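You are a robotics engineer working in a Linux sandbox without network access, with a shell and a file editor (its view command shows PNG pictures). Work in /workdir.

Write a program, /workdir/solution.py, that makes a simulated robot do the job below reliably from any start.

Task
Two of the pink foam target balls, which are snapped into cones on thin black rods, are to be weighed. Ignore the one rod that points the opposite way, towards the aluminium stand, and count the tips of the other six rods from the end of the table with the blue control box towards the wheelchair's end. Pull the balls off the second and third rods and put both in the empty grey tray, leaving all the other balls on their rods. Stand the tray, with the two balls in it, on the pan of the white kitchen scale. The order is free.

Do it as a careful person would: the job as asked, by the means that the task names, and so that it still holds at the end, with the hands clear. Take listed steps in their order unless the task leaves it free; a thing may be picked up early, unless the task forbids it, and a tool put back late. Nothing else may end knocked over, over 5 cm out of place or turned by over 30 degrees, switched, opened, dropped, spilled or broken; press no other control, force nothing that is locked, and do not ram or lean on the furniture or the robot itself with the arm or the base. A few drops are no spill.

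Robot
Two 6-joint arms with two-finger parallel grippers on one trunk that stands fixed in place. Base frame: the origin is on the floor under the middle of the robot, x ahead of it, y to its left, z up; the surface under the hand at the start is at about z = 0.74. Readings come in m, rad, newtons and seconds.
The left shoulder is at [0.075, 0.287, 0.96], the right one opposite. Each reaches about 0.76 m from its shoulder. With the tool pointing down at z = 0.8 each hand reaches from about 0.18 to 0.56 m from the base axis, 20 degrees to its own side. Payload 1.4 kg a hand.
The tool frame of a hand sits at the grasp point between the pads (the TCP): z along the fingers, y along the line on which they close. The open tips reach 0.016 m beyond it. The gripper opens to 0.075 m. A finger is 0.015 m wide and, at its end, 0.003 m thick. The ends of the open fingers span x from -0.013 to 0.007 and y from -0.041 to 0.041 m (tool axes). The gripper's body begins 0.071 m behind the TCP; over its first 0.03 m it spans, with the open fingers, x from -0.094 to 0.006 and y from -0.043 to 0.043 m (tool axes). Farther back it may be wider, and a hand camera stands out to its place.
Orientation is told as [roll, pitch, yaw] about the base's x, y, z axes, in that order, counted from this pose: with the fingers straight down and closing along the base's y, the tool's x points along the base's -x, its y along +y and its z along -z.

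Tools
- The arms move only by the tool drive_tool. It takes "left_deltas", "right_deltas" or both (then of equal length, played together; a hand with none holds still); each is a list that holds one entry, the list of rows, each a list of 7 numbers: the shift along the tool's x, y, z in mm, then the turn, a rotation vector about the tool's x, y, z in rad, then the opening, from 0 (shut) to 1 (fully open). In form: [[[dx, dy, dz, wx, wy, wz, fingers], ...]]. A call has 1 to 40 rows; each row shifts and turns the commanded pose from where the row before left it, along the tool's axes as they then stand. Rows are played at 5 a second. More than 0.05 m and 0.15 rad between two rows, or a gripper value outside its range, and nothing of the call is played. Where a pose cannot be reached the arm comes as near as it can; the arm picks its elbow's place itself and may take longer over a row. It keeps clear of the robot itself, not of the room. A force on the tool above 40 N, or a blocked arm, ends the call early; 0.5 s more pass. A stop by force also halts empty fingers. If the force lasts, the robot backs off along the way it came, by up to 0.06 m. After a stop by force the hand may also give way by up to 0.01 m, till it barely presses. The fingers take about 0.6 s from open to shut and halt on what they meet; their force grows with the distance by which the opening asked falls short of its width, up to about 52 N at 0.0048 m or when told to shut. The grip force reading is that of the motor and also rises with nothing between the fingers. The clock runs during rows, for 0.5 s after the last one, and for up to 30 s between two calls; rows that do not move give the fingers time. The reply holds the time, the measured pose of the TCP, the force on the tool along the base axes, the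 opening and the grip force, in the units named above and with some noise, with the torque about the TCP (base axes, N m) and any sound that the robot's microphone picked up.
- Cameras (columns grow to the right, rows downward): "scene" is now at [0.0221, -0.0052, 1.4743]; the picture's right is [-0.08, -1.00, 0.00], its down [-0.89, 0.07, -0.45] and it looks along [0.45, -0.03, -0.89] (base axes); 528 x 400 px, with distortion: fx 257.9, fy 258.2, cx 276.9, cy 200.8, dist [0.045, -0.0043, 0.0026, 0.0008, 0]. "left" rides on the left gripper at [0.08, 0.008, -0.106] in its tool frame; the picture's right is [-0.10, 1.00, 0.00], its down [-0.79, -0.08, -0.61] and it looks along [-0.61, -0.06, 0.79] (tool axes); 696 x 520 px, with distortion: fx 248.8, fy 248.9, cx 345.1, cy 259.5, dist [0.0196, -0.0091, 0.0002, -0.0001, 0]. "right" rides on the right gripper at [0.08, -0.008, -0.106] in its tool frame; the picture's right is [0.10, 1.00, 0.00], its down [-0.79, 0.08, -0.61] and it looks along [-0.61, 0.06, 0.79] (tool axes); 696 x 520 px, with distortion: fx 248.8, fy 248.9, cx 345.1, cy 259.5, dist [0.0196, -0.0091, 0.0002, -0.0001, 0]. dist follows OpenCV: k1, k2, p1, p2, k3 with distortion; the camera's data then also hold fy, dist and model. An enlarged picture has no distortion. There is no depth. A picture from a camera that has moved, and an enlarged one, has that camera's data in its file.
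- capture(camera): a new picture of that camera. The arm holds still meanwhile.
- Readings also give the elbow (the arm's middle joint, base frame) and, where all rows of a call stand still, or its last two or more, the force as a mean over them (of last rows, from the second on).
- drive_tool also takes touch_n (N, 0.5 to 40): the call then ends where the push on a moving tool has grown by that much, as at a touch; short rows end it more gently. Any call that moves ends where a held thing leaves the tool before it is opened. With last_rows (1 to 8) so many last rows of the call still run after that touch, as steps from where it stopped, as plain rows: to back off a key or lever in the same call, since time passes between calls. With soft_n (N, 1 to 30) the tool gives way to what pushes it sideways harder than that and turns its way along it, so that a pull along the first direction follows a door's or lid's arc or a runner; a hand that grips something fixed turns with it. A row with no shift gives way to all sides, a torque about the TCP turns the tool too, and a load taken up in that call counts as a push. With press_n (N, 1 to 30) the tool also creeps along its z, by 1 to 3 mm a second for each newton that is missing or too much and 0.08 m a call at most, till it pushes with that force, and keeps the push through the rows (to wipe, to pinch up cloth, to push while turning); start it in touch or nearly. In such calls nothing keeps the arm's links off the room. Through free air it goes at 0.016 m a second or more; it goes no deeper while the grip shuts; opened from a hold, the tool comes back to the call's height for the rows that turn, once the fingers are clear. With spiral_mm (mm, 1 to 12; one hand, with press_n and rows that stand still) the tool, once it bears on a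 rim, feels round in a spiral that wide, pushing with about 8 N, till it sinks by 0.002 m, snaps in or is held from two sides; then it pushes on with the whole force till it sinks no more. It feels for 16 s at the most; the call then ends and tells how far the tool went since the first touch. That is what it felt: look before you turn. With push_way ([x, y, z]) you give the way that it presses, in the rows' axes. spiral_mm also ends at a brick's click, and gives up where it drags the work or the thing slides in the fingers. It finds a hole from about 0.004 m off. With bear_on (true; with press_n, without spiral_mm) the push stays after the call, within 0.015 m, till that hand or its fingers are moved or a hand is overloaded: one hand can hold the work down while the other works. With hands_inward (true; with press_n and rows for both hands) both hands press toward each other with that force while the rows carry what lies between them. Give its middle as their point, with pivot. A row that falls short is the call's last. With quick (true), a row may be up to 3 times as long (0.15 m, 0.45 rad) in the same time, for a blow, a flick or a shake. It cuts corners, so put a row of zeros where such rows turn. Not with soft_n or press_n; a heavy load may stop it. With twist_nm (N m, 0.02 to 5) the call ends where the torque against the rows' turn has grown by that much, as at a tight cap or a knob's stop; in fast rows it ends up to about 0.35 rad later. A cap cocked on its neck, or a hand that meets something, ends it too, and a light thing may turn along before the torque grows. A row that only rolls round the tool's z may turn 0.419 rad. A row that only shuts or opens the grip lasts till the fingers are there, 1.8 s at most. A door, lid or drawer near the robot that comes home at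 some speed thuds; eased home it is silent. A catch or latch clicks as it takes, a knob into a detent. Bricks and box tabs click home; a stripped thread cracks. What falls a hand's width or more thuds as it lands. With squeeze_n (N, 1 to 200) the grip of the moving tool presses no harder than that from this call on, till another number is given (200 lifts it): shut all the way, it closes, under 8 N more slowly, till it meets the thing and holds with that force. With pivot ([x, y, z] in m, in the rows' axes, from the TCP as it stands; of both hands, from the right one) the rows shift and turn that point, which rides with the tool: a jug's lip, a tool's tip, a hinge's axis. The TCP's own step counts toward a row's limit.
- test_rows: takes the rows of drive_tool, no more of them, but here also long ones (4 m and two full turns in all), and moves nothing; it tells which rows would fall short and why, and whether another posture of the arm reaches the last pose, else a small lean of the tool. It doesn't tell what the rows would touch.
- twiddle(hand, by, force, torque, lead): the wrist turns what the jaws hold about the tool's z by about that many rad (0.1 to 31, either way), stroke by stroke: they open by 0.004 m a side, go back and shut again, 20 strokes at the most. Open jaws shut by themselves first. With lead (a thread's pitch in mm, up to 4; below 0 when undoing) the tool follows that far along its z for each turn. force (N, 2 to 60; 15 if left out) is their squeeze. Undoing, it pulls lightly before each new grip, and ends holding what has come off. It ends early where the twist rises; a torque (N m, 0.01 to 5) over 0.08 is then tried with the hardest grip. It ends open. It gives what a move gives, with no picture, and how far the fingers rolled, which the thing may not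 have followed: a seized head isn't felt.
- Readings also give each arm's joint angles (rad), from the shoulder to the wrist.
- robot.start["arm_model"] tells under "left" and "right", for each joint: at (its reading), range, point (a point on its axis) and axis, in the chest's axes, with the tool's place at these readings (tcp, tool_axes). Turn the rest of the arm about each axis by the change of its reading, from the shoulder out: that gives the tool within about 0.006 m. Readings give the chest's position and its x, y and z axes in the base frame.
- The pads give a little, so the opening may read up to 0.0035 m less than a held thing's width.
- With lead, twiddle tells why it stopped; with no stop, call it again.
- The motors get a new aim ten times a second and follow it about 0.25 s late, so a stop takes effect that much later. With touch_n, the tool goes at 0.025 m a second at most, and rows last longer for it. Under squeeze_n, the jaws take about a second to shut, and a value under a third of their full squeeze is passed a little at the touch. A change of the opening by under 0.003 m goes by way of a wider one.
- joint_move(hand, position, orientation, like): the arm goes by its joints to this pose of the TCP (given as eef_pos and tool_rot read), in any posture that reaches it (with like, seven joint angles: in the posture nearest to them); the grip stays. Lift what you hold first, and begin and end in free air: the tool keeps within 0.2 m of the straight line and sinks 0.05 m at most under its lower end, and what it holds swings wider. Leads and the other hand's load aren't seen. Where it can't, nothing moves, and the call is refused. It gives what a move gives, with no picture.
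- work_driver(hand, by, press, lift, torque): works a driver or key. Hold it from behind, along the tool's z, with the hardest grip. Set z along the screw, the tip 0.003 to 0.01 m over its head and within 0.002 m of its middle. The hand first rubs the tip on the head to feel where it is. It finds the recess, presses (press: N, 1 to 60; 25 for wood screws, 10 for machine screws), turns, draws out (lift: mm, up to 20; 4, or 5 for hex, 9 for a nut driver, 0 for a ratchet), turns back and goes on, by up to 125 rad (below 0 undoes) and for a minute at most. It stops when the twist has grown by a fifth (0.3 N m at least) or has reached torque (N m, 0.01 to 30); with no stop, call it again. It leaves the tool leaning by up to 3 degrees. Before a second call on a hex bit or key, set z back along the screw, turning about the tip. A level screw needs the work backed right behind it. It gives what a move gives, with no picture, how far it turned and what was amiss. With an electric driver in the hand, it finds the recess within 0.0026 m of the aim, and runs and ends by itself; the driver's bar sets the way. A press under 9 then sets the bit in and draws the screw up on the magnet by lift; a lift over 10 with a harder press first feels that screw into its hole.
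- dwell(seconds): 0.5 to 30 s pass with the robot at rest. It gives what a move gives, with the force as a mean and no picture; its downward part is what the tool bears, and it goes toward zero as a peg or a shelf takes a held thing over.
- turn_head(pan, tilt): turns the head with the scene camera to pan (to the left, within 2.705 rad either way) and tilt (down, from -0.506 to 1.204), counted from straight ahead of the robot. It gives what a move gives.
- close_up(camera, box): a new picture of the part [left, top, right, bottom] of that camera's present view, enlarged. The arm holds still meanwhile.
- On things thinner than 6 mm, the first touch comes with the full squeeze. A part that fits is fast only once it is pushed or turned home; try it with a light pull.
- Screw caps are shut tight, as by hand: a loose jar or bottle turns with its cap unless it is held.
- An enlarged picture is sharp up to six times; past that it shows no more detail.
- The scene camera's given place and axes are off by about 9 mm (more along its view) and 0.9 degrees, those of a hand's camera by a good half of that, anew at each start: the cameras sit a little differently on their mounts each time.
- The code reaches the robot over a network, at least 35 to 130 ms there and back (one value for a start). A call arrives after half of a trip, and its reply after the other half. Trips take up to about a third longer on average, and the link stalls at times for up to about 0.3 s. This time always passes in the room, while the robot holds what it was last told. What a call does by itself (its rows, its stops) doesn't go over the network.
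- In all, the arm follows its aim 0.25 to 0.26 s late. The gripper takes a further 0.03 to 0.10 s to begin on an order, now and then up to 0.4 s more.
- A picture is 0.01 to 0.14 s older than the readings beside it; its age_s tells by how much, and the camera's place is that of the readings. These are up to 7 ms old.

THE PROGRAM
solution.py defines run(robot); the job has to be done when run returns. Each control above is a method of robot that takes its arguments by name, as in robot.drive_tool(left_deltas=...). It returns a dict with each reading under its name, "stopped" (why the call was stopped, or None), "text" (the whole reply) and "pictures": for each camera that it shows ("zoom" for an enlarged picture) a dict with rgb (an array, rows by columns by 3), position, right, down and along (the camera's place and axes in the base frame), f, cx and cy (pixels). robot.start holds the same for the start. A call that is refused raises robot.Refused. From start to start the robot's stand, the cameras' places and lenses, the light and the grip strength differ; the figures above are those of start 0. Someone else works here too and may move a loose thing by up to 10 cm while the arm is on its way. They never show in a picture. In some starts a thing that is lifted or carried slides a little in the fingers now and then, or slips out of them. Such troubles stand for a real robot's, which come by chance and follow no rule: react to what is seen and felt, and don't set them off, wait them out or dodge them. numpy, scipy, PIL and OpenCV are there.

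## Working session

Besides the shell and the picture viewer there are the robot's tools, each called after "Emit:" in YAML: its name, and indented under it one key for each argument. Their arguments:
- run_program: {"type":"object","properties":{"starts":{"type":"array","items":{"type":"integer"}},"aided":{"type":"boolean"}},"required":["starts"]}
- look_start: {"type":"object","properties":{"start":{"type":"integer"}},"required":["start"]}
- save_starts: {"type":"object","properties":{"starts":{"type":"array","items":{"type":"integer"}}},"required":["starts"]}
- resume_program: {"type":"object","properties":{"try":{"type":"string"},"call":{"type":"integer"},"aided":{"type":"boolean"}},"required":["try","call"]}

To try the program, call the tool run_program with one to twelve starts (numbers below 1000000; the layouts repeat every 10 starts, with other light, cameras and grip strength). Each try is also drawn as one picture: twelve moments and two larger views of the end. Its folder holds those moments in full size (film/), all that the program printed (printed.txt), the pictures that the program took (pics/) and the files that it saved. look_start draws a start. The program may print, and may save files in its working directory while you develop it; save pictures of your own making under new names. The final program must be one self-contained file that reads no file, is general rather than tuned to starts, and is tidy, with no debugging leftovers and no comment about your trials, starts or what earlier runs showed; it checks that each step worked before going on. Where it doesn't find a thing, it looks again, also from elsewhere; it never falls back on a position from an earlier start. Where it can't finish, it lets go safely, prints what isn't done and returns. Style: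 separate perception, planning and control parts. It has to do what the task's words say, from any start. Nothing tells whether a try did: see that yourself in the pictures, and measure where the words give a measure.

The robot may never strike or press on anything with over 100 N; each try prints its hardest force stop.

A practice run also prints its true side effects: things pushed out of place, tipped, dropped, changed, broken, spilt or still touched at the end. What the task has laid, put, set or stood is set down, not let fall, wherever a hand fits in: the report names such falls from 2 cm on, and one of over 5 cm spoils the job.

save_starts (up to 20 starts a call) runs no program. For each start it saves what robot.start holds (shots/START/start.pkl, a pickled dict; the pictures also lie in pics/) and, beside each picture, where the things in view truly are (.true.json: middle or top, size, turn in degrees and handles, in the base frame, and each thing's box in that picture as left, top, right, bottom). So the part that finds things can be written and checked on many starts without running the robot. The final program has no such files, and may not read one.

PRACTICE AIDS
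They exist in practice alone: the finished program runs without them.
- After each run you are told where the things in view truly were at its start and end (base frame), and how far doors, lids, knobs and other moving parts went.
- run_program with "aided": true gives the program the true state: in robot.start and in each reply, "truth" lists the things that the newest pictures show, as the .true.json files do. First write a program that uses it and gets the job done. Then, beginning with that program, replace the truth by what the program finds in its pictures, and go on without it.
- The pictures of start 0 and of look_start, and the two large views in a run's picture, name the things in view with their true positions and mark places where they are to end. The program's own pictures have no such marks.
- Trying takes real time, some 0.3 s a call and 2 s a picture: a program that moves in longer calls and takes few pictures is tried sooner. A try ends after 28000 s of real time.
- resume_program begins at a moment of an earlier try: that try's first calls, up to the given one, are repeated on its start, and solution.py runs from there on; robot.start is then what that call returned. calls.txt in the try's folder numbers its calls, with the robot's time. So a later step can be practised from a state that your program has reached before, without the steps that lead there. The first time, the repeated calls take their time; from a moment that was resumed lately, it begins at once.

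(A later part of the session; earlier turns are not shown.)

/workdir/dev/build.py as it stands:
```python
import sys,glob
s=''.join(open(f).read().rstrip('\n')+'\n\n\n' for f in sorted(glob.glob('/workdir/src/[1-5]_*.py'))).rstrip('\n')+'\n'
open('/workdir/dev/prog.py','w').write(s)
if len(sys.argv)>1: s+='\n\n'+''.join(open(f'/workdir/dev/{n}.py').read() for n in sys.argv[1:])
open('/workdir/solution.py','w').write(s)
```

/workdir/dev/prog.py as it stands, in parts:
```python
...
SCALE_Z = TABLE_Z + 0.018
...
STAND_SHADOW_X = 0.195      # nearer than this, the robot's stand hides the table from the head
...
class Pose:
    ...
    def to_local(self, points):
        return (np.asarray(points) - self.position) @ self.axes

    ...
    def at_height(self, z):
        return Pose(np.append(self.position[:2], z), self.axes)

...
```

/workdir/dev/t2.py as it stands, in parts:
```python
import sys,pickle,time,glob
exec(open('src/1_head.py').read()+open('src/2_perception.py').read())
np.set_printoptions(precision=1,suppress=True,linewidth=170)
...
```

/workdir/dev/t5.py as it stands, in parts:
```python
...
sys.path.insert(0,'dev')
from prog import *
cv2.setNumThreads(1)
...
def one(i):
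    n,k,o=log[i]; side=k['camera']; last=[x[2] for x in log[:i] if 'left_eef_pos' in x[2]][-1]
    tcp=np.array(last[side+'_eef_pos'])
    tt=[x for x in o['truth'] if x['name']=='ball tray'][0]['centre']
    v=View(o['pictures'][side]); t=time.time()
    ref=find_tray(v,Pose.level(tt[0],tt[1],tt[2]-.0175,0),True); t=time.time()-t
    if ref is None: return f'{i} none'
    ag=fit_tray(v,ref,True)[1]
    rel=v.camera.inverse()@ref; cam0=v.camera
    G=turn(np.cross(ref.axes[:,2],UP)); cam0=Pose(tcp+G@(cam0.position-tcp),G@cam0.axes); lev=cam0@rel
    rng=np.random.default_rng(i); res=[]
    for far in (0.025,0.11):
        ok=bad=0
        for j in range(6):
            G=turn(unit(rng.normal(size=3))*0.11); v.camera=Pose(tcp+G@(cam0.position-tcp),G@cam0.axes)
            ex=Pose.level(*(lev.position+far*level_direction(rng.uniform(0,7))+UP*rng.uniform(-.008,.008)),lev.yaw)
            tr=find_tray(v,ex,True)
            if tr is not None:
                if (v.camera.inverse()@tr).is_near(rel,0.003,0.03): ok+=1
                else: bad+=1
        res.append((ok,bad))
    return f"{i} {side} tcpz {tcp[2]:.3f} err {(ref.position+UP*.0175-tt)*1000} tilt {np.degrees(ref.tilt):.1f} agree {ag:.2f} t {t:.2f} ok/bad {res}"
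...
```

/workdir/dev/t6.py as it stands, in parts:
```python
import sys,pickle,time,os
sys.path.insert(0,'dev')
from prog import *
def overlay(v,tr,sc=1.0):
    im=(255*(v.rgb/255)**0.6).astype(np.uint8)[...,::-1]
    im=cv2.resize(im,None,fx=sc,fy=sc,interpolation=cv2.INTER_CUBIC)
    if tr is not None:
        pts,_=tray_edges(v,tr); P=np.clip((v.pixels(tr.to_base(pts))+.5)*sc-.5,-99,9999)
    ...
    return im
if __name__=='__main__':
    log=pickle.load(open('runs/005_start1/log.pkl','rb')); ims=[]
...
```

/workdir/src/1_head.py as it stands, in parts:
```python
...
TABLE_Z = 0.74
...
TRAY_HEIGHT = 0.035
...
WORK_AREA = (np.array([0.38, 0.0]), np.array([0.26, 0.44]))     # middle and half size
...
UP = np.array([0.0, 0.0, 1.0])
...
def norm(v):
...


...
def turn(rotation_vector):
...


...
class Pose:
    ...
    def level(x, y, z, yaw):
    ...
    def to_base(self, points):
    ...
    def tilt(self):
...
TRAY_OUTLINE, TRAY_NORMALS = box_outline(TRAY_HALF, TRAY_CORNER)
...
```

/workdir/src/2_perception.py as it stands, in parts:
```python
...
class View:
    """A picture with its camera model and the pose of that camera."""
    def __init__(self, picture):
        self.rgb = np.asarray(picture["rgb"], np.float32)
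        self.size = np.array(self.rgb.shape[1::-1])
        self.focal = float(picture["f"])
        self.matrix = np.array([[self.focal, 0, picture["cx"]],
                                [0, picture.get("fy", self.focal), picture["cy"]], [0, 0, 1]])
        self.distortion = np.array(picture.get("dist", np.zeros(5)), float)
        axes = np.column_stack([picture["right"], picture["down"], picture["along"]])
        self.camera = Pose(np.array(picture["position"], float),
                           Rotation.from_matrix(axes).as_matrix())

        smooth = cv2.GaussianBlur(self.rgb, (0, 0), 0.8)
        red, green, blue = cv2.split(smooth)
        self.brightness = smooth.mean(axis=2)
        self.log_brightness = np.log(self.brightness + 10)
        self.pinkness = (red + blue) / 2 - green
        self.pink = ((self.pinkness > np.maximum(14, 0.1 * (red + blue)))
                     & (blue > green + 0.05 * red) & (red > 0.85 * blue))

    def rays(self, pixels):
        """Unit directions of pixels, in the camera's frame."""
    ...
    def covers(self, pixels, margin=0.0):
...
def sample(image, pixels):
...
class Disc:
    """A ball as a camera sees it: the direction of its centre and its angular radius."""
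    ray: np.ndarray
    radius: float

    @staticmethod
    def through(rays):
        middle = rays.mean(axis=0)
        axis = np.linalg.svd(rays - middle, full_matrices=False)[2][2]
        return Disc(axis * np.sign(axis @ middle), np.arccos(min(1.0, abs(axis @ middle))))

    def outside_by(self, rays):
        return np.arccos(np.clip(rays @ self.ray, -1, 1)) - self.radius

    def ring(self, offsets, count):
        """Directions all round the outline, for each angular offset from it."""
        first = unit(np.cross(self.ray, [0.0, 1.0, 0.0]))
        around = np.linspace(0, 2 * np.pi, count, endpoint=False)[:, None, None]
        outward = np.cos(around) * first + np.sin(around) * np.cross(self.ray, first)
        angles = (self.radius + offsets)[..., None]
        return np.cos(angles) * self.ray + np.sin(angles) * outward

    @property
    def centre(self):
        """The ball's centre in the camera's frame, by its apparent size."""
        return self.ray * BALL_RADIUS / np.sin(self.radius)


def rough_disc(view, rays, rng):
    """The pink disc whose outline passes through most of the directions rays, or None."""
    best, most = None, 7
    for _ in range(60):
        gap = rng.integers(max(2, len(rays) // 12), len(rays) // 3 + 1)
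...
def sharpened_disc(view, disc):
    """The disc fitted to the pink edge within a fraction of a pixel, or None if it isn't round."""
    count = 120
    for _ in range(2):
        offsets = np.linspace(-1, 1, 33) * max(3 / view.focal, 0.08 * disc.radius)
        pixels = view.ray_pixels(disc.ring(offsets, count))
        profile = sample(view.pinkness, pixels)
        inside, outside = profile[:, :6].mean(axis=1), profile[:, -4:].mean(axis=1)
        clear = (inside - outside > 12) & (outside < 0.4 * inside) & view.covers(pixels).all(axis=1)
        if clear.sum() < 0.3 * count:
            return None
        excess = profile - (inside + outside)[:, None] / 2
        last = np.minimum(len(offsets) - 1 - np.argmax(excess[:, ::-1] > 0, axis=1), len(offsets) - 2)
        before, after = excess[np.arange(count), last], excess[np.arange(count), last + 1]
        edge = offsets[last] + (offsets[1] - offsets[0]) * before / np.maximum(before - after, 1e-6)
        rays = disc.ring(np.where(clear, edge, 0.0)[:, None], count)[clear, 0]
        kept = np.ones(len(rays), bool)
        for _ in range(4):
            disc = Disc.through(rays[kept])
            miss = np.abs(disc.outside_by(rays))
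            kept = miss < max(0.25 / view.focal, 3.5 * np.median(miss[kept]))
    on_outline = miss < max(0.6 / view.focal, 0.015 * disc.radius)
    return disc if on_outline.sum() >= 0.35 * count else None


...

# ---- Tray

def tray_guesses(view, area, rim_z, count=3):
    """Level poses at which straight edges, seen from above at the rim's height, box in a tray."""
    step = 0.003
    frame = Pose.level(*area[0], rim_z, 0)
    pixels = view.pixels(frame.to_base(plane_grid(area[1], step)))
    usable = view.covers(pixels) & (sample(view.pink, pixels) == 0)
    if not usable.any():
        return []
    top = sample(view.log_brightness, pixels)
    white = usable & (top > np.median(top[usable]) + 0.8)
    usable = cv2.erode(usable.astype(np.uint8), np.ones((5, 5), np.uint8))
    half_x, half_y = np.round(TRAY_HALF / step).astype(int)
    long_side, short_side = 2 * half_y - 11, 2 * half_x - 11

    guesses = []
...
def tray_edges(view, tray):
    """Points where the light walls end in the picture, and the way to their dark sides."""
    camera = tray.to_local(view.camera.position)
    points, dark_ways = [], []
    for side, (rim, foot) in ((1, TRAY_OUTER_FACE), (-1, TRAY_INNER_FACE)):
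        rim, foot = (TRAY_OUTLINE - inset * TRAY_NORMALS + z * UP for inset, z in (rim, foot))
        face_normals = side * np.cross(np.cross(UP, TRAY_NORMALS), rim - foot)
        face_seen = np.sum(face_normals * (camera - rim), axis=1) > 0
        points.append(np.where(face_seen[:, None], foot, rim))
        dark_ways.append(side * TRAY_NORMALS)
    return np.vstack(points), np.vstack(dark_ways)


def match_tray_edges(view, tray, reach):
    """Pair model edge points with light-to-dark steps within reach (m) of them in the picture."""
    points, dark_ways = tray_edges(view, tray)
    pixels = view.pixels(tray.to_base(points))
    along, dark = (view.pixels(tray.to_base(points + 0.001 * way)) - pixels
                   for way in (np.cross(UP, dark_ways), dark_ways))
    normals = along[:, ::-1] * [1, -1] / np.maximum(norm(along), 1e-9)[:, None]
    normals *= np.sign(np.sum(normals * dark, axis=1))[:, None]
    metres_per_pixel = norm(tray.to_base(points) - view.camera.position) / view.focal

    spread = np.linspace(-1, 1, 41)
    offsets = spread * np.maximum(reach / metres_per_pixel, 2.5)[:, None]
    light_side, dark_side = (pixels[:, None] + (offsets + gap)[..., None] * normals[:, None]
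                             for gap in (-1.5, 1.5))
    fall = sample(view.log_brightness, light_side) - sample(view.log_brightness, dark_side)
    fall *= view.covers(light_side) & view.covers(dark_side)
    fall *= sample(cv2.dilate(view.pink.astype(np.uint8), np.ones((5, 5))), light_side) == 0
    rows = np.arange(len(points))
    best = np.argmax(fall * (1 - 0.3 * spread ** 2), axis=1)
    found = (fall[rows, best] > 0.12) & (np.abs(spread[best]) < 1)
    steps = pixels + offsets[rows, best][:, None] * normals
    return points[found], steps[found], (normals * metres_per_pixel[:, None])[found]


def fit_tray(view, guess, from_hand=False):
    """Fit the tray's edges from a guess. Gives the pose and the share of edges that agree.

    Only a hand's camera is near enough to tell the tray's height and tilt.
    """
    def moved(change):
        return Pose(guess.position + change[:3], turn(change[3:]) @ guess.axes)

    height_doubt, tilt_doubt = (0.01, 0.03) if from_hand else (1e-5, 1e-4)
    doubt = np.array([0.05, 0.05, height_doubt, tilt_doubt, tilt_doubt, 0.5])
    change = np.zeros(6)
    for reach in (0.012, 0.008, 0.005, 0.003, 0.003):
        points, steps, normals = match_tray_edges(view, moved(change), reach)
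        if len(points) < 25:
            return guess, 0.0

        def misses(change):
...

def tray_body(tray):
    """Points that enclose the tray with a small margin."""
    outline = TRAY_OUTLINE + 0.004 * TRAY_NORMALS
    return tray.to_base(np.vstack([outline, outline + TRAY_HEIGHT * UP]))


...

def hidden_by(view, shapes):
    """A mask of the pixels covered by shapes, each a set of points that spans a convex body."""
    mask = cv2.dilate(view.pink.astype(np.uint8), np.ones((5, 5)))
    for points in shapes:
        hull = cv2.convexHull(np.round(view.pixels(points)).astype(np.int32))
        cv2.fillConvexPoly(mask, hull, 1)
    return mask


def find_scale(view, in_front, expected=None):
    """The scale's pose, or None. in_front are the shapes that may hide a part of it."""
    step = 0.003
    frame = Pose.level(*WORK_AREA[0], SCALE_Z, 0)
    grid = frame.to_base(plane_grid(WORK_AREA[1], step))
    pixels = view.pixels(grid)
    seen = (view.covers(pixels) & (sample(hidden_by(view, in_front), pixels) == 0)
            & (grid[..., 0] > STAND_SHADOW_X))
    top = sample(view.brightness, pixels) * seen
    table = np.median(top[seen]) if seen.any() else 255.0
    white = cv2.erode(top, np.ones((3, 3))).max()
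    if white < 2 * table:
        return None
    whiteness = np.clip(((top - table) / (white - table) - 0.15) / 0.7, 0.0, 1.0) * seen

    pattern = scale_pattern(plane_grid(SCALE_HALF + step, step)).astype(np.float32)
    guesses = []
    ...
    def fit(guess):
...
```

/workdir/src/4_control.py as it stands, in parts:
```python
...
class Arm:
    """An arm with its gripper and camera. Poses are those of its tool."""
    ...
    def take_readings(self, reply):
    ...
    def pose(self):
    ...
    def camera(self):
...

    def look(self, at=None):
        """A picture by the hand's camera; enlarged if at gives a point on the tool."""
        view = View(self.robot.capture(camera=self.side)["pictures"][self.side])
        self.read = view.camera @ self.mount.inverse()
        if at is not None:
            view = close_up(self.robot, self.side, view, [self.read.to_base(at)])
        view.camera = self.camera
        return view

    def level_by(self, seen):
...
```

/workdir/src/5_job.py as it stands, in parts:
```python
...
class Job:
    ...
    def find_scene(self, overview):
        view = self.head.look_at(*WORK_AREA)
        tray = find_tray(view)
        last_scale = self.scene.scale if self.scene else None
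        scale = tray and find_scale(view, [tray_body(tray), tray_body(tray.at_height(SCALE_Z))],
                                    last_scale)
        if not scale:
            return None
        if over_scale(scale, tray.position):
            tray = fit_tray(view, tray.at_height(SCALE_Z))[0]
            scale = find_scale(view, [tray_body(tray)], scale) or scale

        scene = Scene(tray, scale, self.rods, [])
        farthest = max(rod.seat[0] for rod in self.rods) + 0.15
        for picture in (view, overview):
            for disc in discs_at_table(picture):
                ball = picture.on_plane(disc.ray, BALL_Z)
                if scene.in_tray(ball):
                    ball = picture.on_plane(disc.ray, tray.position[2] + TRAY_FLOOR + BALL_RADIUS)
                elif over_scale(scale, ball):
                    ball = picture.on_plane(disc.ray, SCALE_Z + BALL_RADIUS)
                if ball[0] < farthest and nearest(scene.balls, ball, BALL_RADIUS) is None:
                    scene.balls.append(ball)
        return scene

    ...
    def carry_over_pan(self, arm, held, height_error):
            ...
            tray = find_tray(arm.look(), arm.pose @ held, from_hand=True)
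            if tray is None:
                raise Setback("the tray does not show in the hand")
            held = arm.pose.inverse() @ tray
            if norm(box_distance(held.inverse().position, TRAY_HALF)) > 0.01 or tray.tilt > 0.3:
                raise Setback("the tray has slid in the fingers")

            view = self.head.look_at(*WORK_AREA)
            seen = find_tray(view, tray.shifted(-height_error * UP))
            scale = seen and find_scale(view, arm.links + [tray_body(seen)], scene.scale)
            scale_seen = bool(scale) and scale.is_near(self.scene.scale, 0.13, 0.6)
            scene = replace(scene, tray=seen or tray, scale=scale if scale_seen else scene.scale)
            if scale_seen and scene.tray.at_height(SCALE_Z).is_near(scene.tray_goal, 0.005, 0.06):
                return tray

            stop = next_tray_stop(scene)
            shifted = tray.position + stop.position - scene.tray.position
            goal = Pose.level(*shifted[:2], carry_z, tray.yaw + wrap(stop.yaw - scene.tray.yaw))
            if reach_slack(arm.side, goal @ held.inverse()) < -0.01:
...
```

View /workdir/view/a.png

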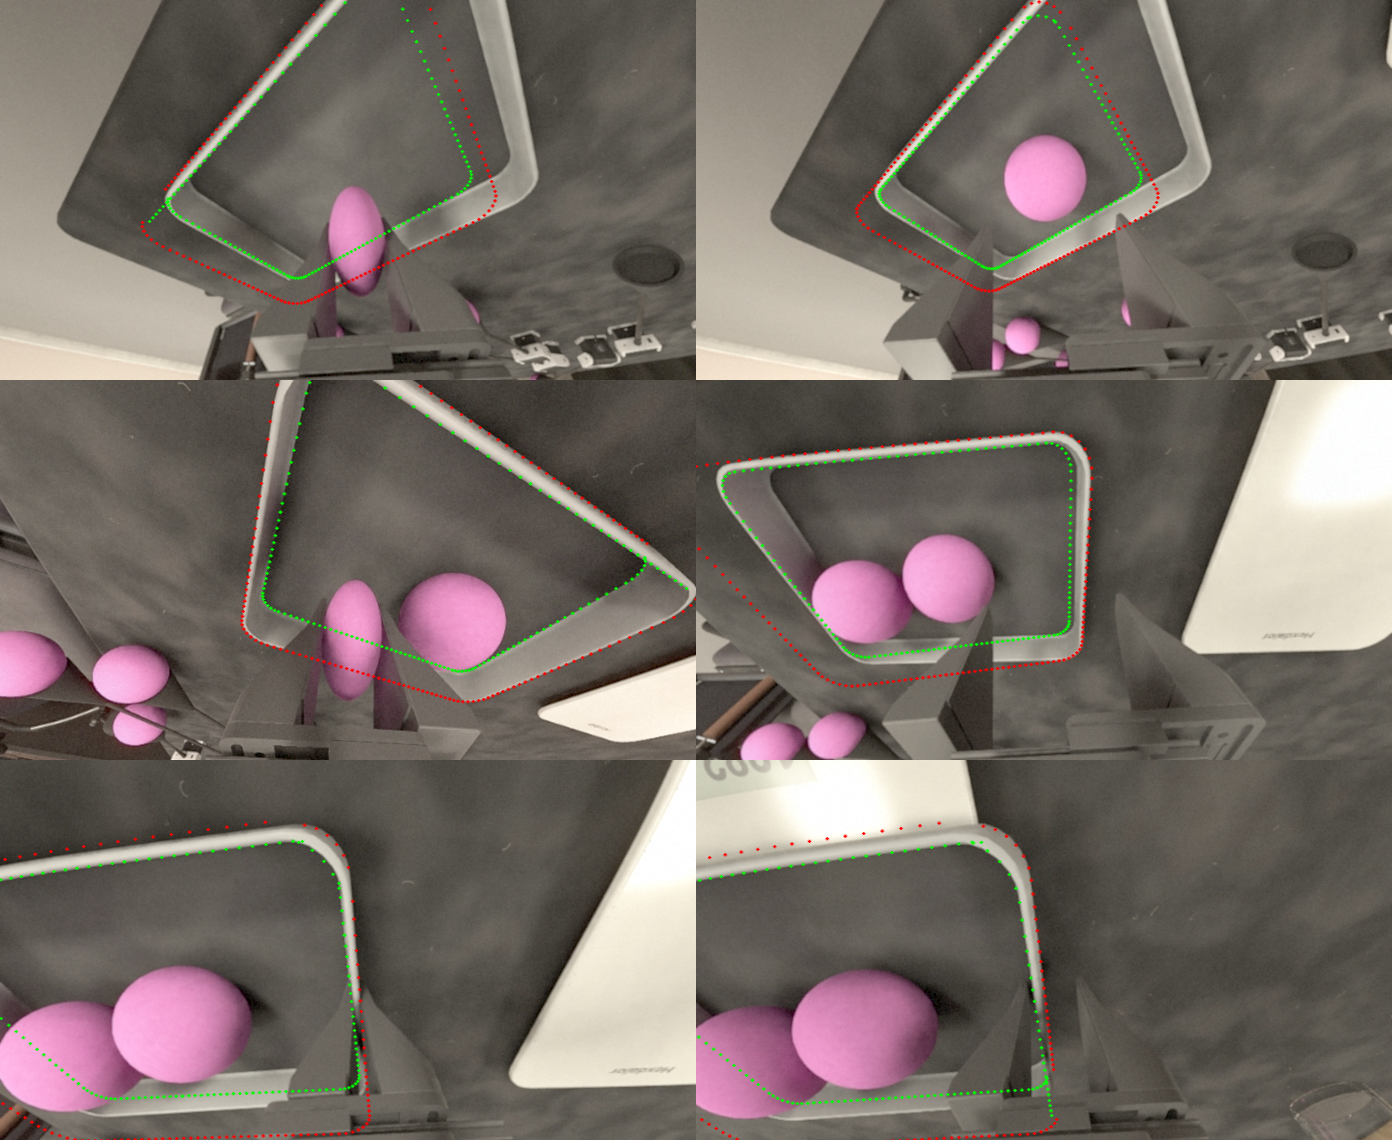

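```bash
cd /workdir; python - <<'E'
s=open('src/2_perception.py').read()
i=s.index("def match_tray_edges"); j=s.index("def tray_body")
new='''def match_tray_edges(view, tray, reach):
    """Pair model edge points with light-to-dark steps within reach (m) of them in the picture.

    Gives the points, the steps' pixels, their normals scaled to m per pixel, and how many
    model points lie in the picture.
    """
    points, dark_ways = tray_edges(view, tray)
    pixels = view.pixels(tray.to_base(points))
    along, dark = (view.pixels(tray.to_base(points + 0.001 * way)) - pixels
                   for way in (np.cross(UP, dark_ways), dark_ways))
    normals = along[:, ::-1] * [1, -1] / np.maximum(norm(along), 1e-9)[:, None]
    normals *= np.sign(np.sum(normals * dark, axis=1))[:, None]
    metres_per_pixel = norm(tray.to_base(points) - view.camera.position) / view.focal

    spread = np.linspace(-1, 1, 41)
    offsets = spread * np.maximum(reach / metres_per_pixel, 2.5)[:, None]
    gap = np.maximum(1.5, 0.8 * (offsets[:, 1:2] - offsets[:, :1]))
    light_side, dark_side = (pixels[:, None] + shifted[..., None] * normals[:, None]
                             for shifted in (offsets - gap, offsets + gap))
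    fall = sample(view.log_brightness, light_side) - sample(view.log_brightness, dark_side)
    fall *= view.covers(light_side) & view.covers(dark_side)
    fall *= sample(view.near_pink, light_side) == 0
    rows = np.arange(len(points))
    best = np.argmax(np.tanh(fall / 0.6) * (1 - 0.4 * spread ** 2), axis=1)
    found = (fall[rows, best] > 0.12) & (np.abs(spread[best]) < 1)
    steps = pixels + offsets[rows, best][:, None] * normals
    return (points[found], steps[found], (normals * metres_per_pixel[:, None])[found],
            view.covers(pixels).sum())


def fit_tray(view, guess, from_hand=False):
    """Fit the tray's edges from a guess. Gives the pose and the share of edges that agree.

    Only a hand's camera is near enough to tell the tray's height and tilt.
    """
    def moved(change):
        return Pose(guess.position + change[:3], turn(change[3:]) @ guess.axes)

    def misses(change):
        return np.sum((view.pixels(moved(change).to_base(points)) - steps) * normals, axis=1)

    def softened(change):
        miss = misses(change) / (0.25 * reach)
        return np.append(np.sign(miss) * np.sqrt(np.log1p(miss ** 2)), change / doubt)

    height_doubt, tilt_doubt = (0.015, 0.08) if from_hand else (1e-5, 1e-4)
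    doubt = np.array([0.05, 0.05, height_doubt, tilt_doubt, tilt_doubt, 0.5])
    change = np.zeros(6)
    for reach in ((0.035, 0.025, 0.018) if from_hand else ()) + (0.012, 0.008, 0.005, 0.003, 0.003):
        points, steps, normals, in_picture = match_tray_edges(view, moved(change), reach)
        if len(points) < 25:
            return guess, 0.0
        change = least_squares(softened, change, x_scale="jac", max_nfev=12).x
    agreeing = np.sum(np.abs(misses(change)) < 0.0012)
    return moved(change), agreeing / max(in_picture, len(TRAY_OUTLINE))


def find_tray(view, expected=None, from_hand=False):
    """The tray's pose, near the expected one or anywhere in the work area; None if not seen."""
    if expected is None:
        guesses = tray_guesses(view, WORK_AREA, TABLE_Z + TRAY_HEIGHT)
    else:
        area = (expected.position[:2], (0.24, 0.24))
        guesses = [expected] + tray_guesses(view, area, expected.position[2] + TRAY_HEIGHT)
    fits = [fit_tray(view, guess, from_hand) for guess in guesses]
    tray, agreement = max(fits, key=lambda fit: fit[1], default=(None, 0.0))
    if agreement < 0.3 or tray.tilt > 0.5:
        return None
    if np.cos(tray.yaw - (expected.yaw if expected else 0.0)) < 0:
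        tray = tray @ Pose.level(0, 0, 0, np.pi)
    return tray


'''
s=s[:i]+new+s[j:]
s=s.replace('''                     & (blue > green + 0.05 * red) & (red > 0.85 * blue))
''','''                     & (blue > green + 0.05 * red) & (red > 0.85 * blue))
        self.near_pink = cv2.dilate(self.pink.astype(np.float32), np.ones((5, 5)))
''')
s=s.replace("mask = cv2.dilate(view.pink.astype(np.uint8), np.ones((5, 5)))","mask = view.near_pink.astype(np.uint8)")
s=s.replace("""        last = np.minimum(len(offsets) - 1 - np.argmax(excess[:, ::-1] > 0, axis=1), len(offsets) - 2)
""","""        last = len(offsets) - 2 - np.argmax(excess[:, -2::-1] > 0, axis=1)
""")
open('src/2_perception.py','w').write(s)
s=open('dev/t5.py').read()
s=s.replace("else: bad+=1","else: bad+=1; ags.append(round(float(fit_tray(v,tr,True)[1]),2))").replace("res=[]","res=[]; ags=[]").replace('{res}"','{res} {ags}"')
open('dev/t5.py','w').write(s)
E
python dev/build.py; time python dev/t5.py; python dev/t6.py
```

```text
49 left tcpz 0.824 err [ 4.6 19.  -8.1] tilt 4.0 agree 0.79 t 0.36 ok/bad [(6, 0), (6, 0)] []
54 left tcpz 0.787 err [ 6.4 17.2 -8.5] tilt 3.8 agree 0.76 t 0.34 ok/bad [(6, 0), (5, 1)] [0.4]
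58 left tcpz 0.775 err [ 9.6 20.7  0.8] tilt 12.3 agree 0.38 t 0.43 ok/bad [(2, 4), (1, 3)] [0.39, 0.4, 0.38, 0.32, 0.39, 0.38, 0.38]
62 left tcpz 0.765 err [12.6 22.4 -9.8] tilt 12.5 agree 0.37 t 0.36 ok/bad [(1, 5), (3, 3)] [0.32, 0.45, 0.48, 0.44, 0.45, 0.35, 0.39, 0.39]
66 left tcpz 0.846 err [ 3.7 20.1 -7.4] tilt 3.8 agree 0.94 t 0.32 ok/bad [(6, 0), (6, 0)] []
121 right tcpz 0.795 err [-11.6   1.3  -2.2] tilt 4.8 agree 0.72 t 0.31 ok/bad [(6, 0), (6, 0)] []
125 right tcpz 0.780 err [-10.1  -0.5  -2.1] tilt 5.0 agree 0.69 t 0.32 ok/bad [(6, 0), (6, 0)] []
129 right tcpz 0.769 err [-9.7 -0.1 -1.9] tilt 4.9 agree 0.70 t 0.35 ok/bad [(6, 0), (5, 1)] [0.38]
133 right tcpz 0.764 err [-9.  -0.6 -1.4] tilt 4.6 agree 0.56 t 0.31 ok/bad [(4, 1), (1, 1)] [0.36, 0.23]
141 left tcpz 0.826 err [-4.6 16.   4.9] tilt 7.7 agree 0.57 t 0.38 ok/bad [(2, 4), (4, 2)] [0.85, 0.85, 0.36, 0.85, 0.85, 0.85]
146 left tcpz 0.765 err [ -1.9  16.  -10.9] tilt 2.7 agree 0.62 t 0.37 ok/bad [(5, 1), (3, 3)] [0.46, 0.38, 0.31, 0.43]
150 left tcpz 0.778 err [-1.7 12.1 -8.3] tilt 7.0 agree 0.44 t 0.39 ok/bad [(1, 5), (0, 3)] [0.63, 0.63, 0.63, 0.63, 0.63, 0.34, 0.63, 0.34]
155 left tcpz 0.807 err [-5.6  9.5 -8.3] tilt 3.5 agree 0.61 t 0.36 ok/bad [(6, 0), (5, 1)] [0.3]
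160 left tcpz 0.790 err [-5.6  9.6 -8.9] tilt 2.6 agree 0.57 t 0.37 ok/bad [(5, 1), (2, 3)] [0.32, 0.45, 0.35, 0.39]
164 left tcpz 0.783 err [-5.2  8.7 -9. ] tilt 2.7 agree 0.59 t 0.36 ok/bad [(6, 0), (3, 0)] []
168 left tcpz 0.779 err [-5.8  8.6 18.1] tilt 6.0 agree 0.43 t 0.37 ok/bad [(3, 3), (0, 2)] [0.46, 0.3, 0.43, 0.41, 0.38]
real	0m40.767s
user	1m15.352s
sys	0m0.179s
```

View /workdir/view/a.png

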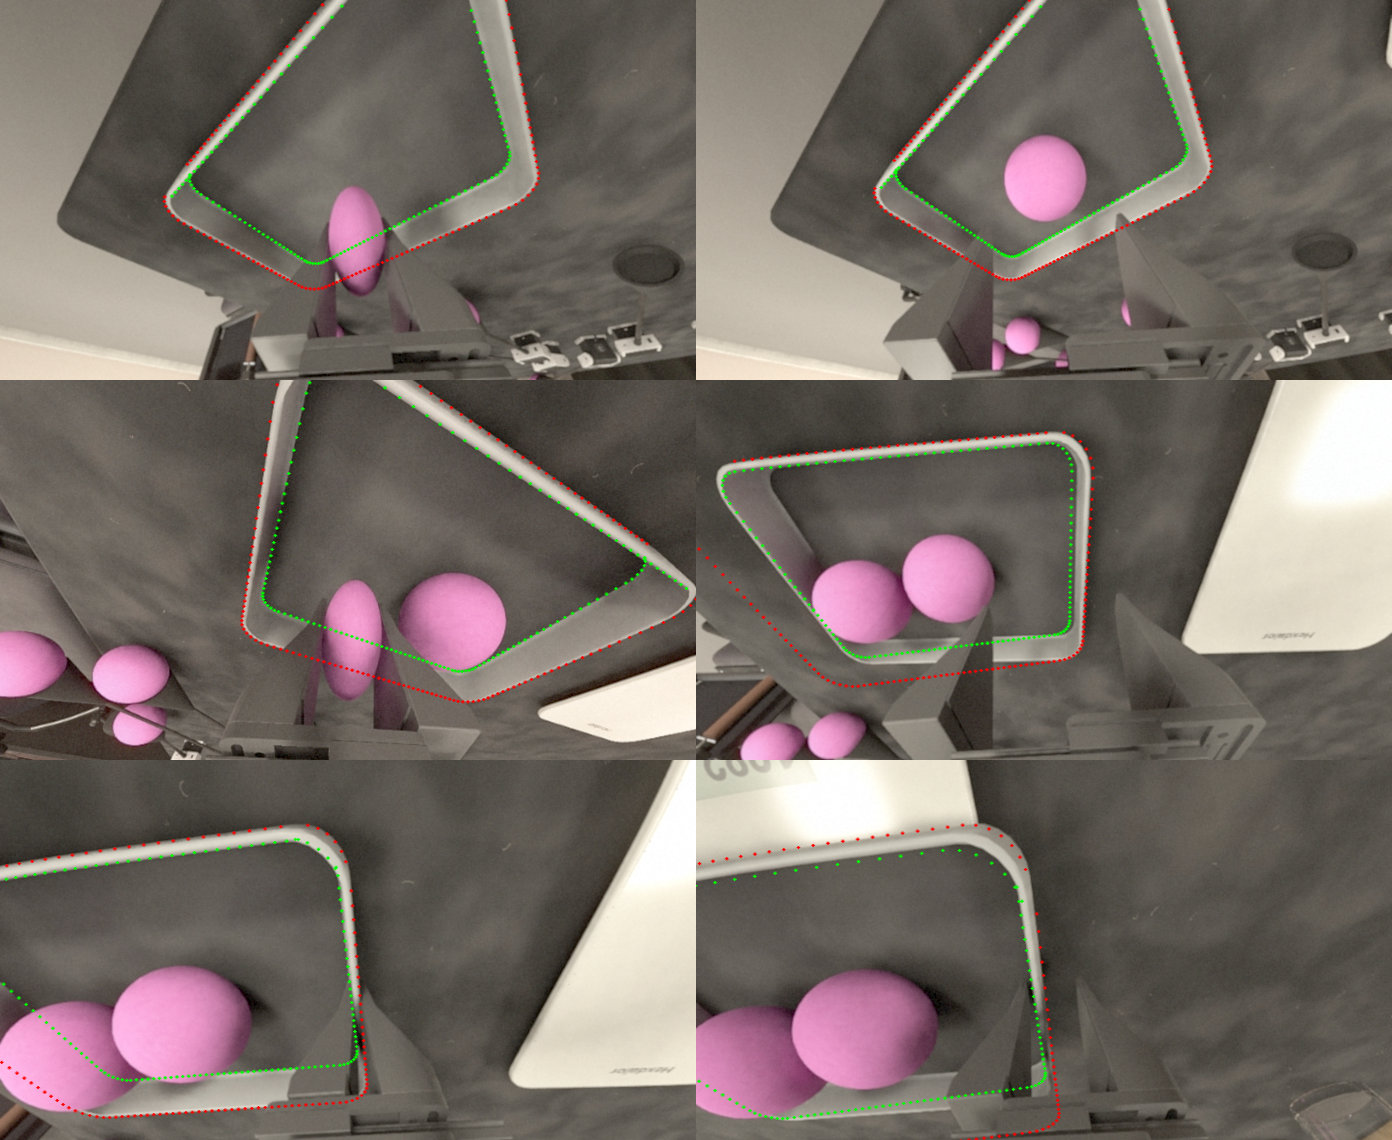

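```bash
cd /workdir; python - <<'E'
s=open('src/2_perception.py').read()
s=s.replace('''        self.near_pink = cv2.dilate(self.pink.astype(np.float32), np.ones((5, 5)))
''','''        self.hidden = cv2.dilate(self.pink.astype(np.float32), np.ones((5, 5)))

    def hide(self, shapes):
        """Mark what the robot covers. Each shape is a set of points that spans a convex body."""
        for points in shapes:
            cv2.fillConvexPoly(self.hidden, self.outline(points), 1.0)

    def outline(self, points):
        return cv2.convexHull(np.round(self.pixels(points)).astype(np.int32))

    def shows(self, pixels):
        return self.covers(pixels) & (sample(self.hidden, pixels) == 0)
''')
s=s.replace("    usable = view.covers(pixels) & (sample(view.pink, pixels) == 0)\n","    usable = view.shows(pixels)\n")
i=s.index("def match_tray_edges"); j=s.index("def tray_body")
new='''def match_tray_edges(view, tray, reach):
    """Pair the tray's edge points with light-to-dark steps within reach (m) in the picture.

    Gives, for the points that show: their places, the edge's normals (in m per pixel) and
    the distances to the steps along these, which are infinite where there is no step.
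    """
    points, dark_ways = tray_edges(view, tray)
    pixels = view.pixels(points)
    shown = view.shows(pixels)
    points, dark_ways, pixels = points[shown], dark_ways[shown], pixels[shown]
    along, dark = (view.pixels(points + 0.001 * way) - pixels
                   for way in (np.cross(tray.axes[:, 2], dark_ways), dark_ways))
    normals = along[:, ::-1] * [1, -1] / np.maximum(norm(along), 1e-9)[:, None]
    normals *= np.sign(np.sum(normals * dark, axis=1))[:, None]
    pixel_size = view.camera.to_local(points)[:, 2:] / view.focal

    spread = np.linspace(-1, 1, 41)
    offsets = spread * np.maximum(reach / pixel_size, 2.5)
    gap = np.maximum(1.5, 0.8 * (offsets[:, 1:2] - offsets[:, :1]))
    light_side, dark_side = (pixels[:, None] + shifted[..., None] * normals[:, None]
                             for shifted in (offsets - gap, offsets + gap))
    fall = sample(view.log_brightness, light_side) - sample(view.log_brightness, dark_side)
    fall *= view.shows(light_side) & view.covers(dark_side)
    rows = np.arange(len(points))
    best = np.argmax(np.tanh(fall / 0.6) * (1 - 0.4 * spread ** 2), axis=1)
    found = (fall[rows, best] > 0.1) & (np.abs(spread[best]) < 1)
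    return points, normals * pixel_size, np.where(found, (offsets * pixel_size)[rows, best], np.inf)


def fit_tray(view, guess, from_hand=False, reaches=FINE_REACHES):
    """Fit the tray's edges from a guess. Gives the pose and the share of edges that agree.

    Only a hand's camera is near enough to tell the tray's height and tilt.
    """
    height_doubt, tilt_doubt = (0.015, 0.08) if from_hand else (1e-6, 1e-5)
    stiffness = np.array([0.05, 0.05, height_doubt, tilt_doubt, tilt_doubt, 0.5]) ** -2.0
    tray, change = guess, np.zeros(6)
    for reach in reaches:
        points, normals, misses = match_tray_edges(view, tray, reach)
        shown, found = len(points), np.isfinite(misses)
        if found.sum() < 25:
            return guess, 0.0
        points, normals, misses = points[found], normals[found], misses[found]
        pulls = np.column_stack([np.sum((view.pixels(points + way) - view.pixels(points - way))
                                        * normals, axis=1) / 2e-4 for way in 1e-4 * np.eye(3)])
        slopes = np.hstack([pulls, np.cross(points - tray.position, pulls)])
        step = np.zeros(6)
        for spread in np.array([1.0, 0.6, 0.4, 0.25, 0.25, 0.25]) * reach:
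            weighted = slopes.T / (spread ** 2 + (misses - slopes @ step) ** 2)
            step = np.linalg.solve(weighted @ slopes + np.diag(stiffness),
                                   weighted @ misses - stiffness * change)
        change += step
        tray = Pose(guess.position + change[:3], turn(change[3:]) @ guess.axes)
    tolerance = np.maximum(0.001, 0.8 * norm(normals))
    return tray, np.sum(np.abs(misses - slopes @ step) < tolerance) / max(shown, 120)


def find_tray(view, expected=None, from_hand=False):
    """The tray's pose, near the expected one or anywhere in the work area; None if not seen."""
    def attempts():
        if expected is None:
            guesses = tray_guesses(view, WORK_AREA, TABLE_Z + TRAY_HEIGHT)
        else:
            yield expected, FINE_REACHES
            area = (expected.position[:2], (0.24, 0.24))
            guesses = [expected] + tray_guesses(view, area, expected.position[2] + TRAY_HEIGHT)
        rng = np.random.default_rng(0)
        for jolt in (0, 1, 1, 1, 1, 1):
            for guess in guesses + ([tray] if tray else []):
                shift = jolt * rng.normal(0, 0.012, 3) * [1, 1, from_hand]
                rotation = jolt * rng.normal(0, 0.06, 3) * [from_hand, from_hand, 1]
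                yield (Pose(guess.position + shift, turn(rotation) @ guess.axes),
                       COARSE_REACHES[rng.integers(3):] + FINE_REACHES)

    tray, agreement = None, 0.0
    for guess, reaches in attempts():
        fitted, share = fit_tray(view, guess, from_hand, reaches)
        if share > agreement and fitted.tilt < 0.5:
            tray, agreement = fitted, share
        if agreement > 0.85:
            break
    if agreement < 0.3:
        return None
    if np.cos(tray.yaw - (expected.yaw if expected else 0.0)) < 0:
        tray = tray @ Pose.level(0, 0, 0, np.pi)
    return tray


'''
s=s[:i]+new+s[j:]
s=s.replace("    return np.vstack(points), np.vstack(dark_ways)\n","    return tray.to_base(np.vstack(points)), np.vstack(dark_ways) @ tray.axes.T\n")
s=s.replace("# ---- Tray\n","# ---- Tray\n\nCOARSE_REACHES, FINE_REACHES = (0.035, 0.025, 0.018), (0.012, 0.008, 0.005, 0.003, 0.003)\n\n")
i=s.index("def hidden_by"); j=s.index("def find_scale")
s=s[:i]+s[j:]
s=s.replace('''def find_scale(view, in_front, expected=None):
    """The scale's pose, or None. in_front are the shapes that may hide a part of it."""''','''def find_scale(view, trays, expected=None):
    """The scale's pose, or None. A tray at any of the poses trays may hide a part of it."""''')
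s=s.replace('''    seen = (view.covers(pixels) & (sample(hidden_by(view, in_front), pixels) == 0)
            & (grid[..., 0] > STAND_SHADOW_X))
''','''    covered = np.zeros_like(view.hidden)
    for tray in trays:
        cv2.fillConvexPoly(covered, view.outline(tray_body(tray)), 1.0)
    seen = view.shows(pixels) & (sample(covered, pixels) == 0) & (grid[..., 0] > STAND_SHADOW_X)
''')
open('src/2_perception.py','w').write(s)

s=open('src/4_control.py').read()
s=s.replace('''    def look(self, at=None):''','''    @property
    def gripper(self):
        """Sets of points that enclose the gripper's body and each finger."""
        inner = self.width / 2 - 0.002
        finger = np.array([*product((-0.014, 0.008), (inner, inner + 0.007), [0.018]),
                           *product((-0.06, 0.008), (inner, inner + 0.034), [-0.066])])
        body = list(product((-0.094, 0.01), (-0.056, 0.056), (-0.064, -0.12)))
        return [self.pose.to_base(part) for part in (finger, finger * [1, -1, 1], body)]

    def look(self, at=None):''')
s=s.replace('''        view.camera = self.camera
        return view''','''        view.camera = self.camera
        view.hide(self.gripper)
        return view''')
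open('src/4_control.py','w').write(s)

s=open('src/5_job.py').read()
s=s.replace('''        scale = tray and find_scale(view, [tray_body(tray), tray_body(tray.at_height(SCALE_Z))],
                                    last_scale)''','''        scale = tray and find_scale(view, [tray, tray.at_height(SCALE_Z)], last_scale)''')
s=s.replace("find_scale(view, [tray_body(tray)], scale)","find_scale(view, [tray], scale)")
s=s.replace('''            seen = find_tray(view, tray.shifted(-height_error * UP))
            scale = seen and find_scale(view, arm.links + [tray_body(seen)], scene.scale)''','''            seen = find_tray(view, tray.shifted(-height_error * UP))
            view.hide(arm.links)
            scale = seen and find_scale(view, [seen], scene.scale)''')
open('src/5_job.py','w').write(s)
E
cat > dev/t6.py <<'E'
import sys,pickle,time,os
sys.path.insert(0,'dev')
from prog import *
def overlay(v,tr,sc=1.0):
    im=(255*(v.rgb/255)**0.6).astype(np.uint8)[...,::-1].copy()
    cv2.drawContours(im,cv2.findContours((v.hidden>0).astype(np.uint8),cv2.RETR_LIST,cv2.CHAIN_APPROX_NONE)[0],-1,(255,200,0),1)
    im=cv2.resize(im,None,fx=sc,fy=sc,interpolation=cv2.INTER_CUBIC)
    if tr is not None:
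        pts,_=tray_edges(v,tr); P=np.clip((v.pixels(pts)+.5)*sc-.5,-99,9999)
        for i,p in enumerate(P): cv2.circle(im,tuple(np.round(p*16).astype(int)),16,(0,0,255) if i<len(P)//2 else (0,255,0),-1,cv2.LINE_AA,4)
    return im
EYE={'left':np.array([77.2,.8,-112.5])/1e3,'right':np.array([72.9,-10.7,-105.4])/1e3}
def handview(log,i):
    n,k,o=log[i]; side=k['camera']
    class R:
        start=log[0][2]
        def capture(camera): return o
    arm=Arm(R,side); arm.eye=EYE[side]; arm.take_readings([x[2] for x in log[:i] if 'left_eef_pos' in x[2]][-1])
    return arm.look(),[x for x in o['truth'] if x['name']=='ball tray'][0]['centre']
if __name__=='__main__':
    log=pickle.load(open('runs/005_start1/log.pkl','rb')); ims=[]
    for i in (58,133,141,146,160,168):
        v,tt=handview(log,i); ex=Pose.level(tt[0],tt[1],tt[2]-.0175,0); tr=find_tray(v,ex,True) or fit_tray(v,ex,True)[0]
        ims.append(overlay(v,tr)[:400])
    cv2.imwrite('view/a.png',np.vstack([np.hstack(ims[j:j+2]) for j in (0,2,4)]))
E
python - <<'E'
s=open('/workdir/dev/t5.py').read()
s=s.replace("v=View(o['pictures'][side]); t=","v,_=handview(log,i); t=").replace("from prog import *","from t6 import *")
open('/workdir/dev/t5.py','w').write(s)
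E
python dev/build.py; time python dev/t5.py; python dev/t6.py
```

```text
49 left tcpz 0.824 err [ 0.2 13.1 -1.6] tilt 4.0 agree 1.00 t 0.11 ok/bad [(6, 0), (6, 0)] []
54 left tcpz 0.787 err [ 1.9 11.3 -2. ] tilt 3.7 agree 0.95 t 0.01 ok/bad [(6, 0), (6, 0)] []
58 left tcpz 0.775 err [ 2.5 10.7 -2. ] tilt 3.8 agree 0.92 t 0.03 ok/bad [(6, 0), (6, 0)] []
62 left tcpz 0.765 err [ 3.2 10.3 -2.1] tilt 3.7 agree 0.93 t 0.01 ok/bad [(6, 0), (6, 0)] []
66 left tcpz 0.846 err [-0.6 14.1 -1. ] tilt 3.8 agree 1.00 t 0.10 ok/bad [(6, 0), (6, 0)] []
121 right tcpz 0.795 err [-4.4  0.  -0.9] tilt 4.9 agree 0.99 t 0.01 ok/bad [(6, 0), (6, 0)] []
125 right tcpz 0.780 err [-2.9 -1.8 -0.8] tilt 5.0 agree 0.99 t 0.02 ok/bad [(6, 0), (6, 0)] []
129 right tcpz 0.769 err [-2.5 -1.4 -0.7] tilt 5.0 agree 0.99 t 0.01 ok/bad [(6, 0), (6, 0)] []
133 right tcpz 0.764 err [-2.2 -2.   0.6] tilt 5.3 agree 0.96 t 0.01 ok/bad [(5, 1), (6, 0)] [0.95]
141 left tcpz 0.826 err [-3.4 12.3 -3.5] tilt 3.4 agree 0.98 t 0.01 ok/bad [(6, 0), (6, 0)] []
146 left tcpz 0.765 err [-1.   8.6 -4.3] tilt 2.8 agree 0.89 t 0.01 ok/bad [(6, 0), (0, 6)] [0.42, 0.42, 0.42, 0.3, 0.44, 0.41]
150 left tcpz 0.778 err [-1.1  8.5 -3.5] tilt 4.7 agree 0.89 t 0.01 ok/bad [(6, 0), (0, 6)] [0.49, 0.43, 0.43, 0.43, 0.43, 0.56]
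155 left tcpz 0.807 err [-4.4  1.8 -2.3] tilt 3.4 agree 0.94 t 0.01 ok/bad [(6, 0), (3, 3)] [0.63, 0.66, 0.55]
160 left tcpz 0.790 err [-4.5  2.  -2.9] tilt 2.5 agree 0.96 t 0.01 ok/bad [(6, 0), (3, 3)] [0.48, 0.66, 0.63]
164 left tcpz 0.783 err [-4.1  1.1 -3.2] tilt 2.5 agree 0.95 t 0.01 ok/bad [(6, 0), (1, 5)] [0.68, 0.69, 0.48, 0.68, 0.57]
168 left tcpz 0.779 err [-3.8  0.9 -5.2] tilt 3.2 agree 0.85 t 0.01 ok/bad [(6, 0), (6, 0)] []
real	0m20.503s
user	0m32.356s
sys	0m0.393s
```

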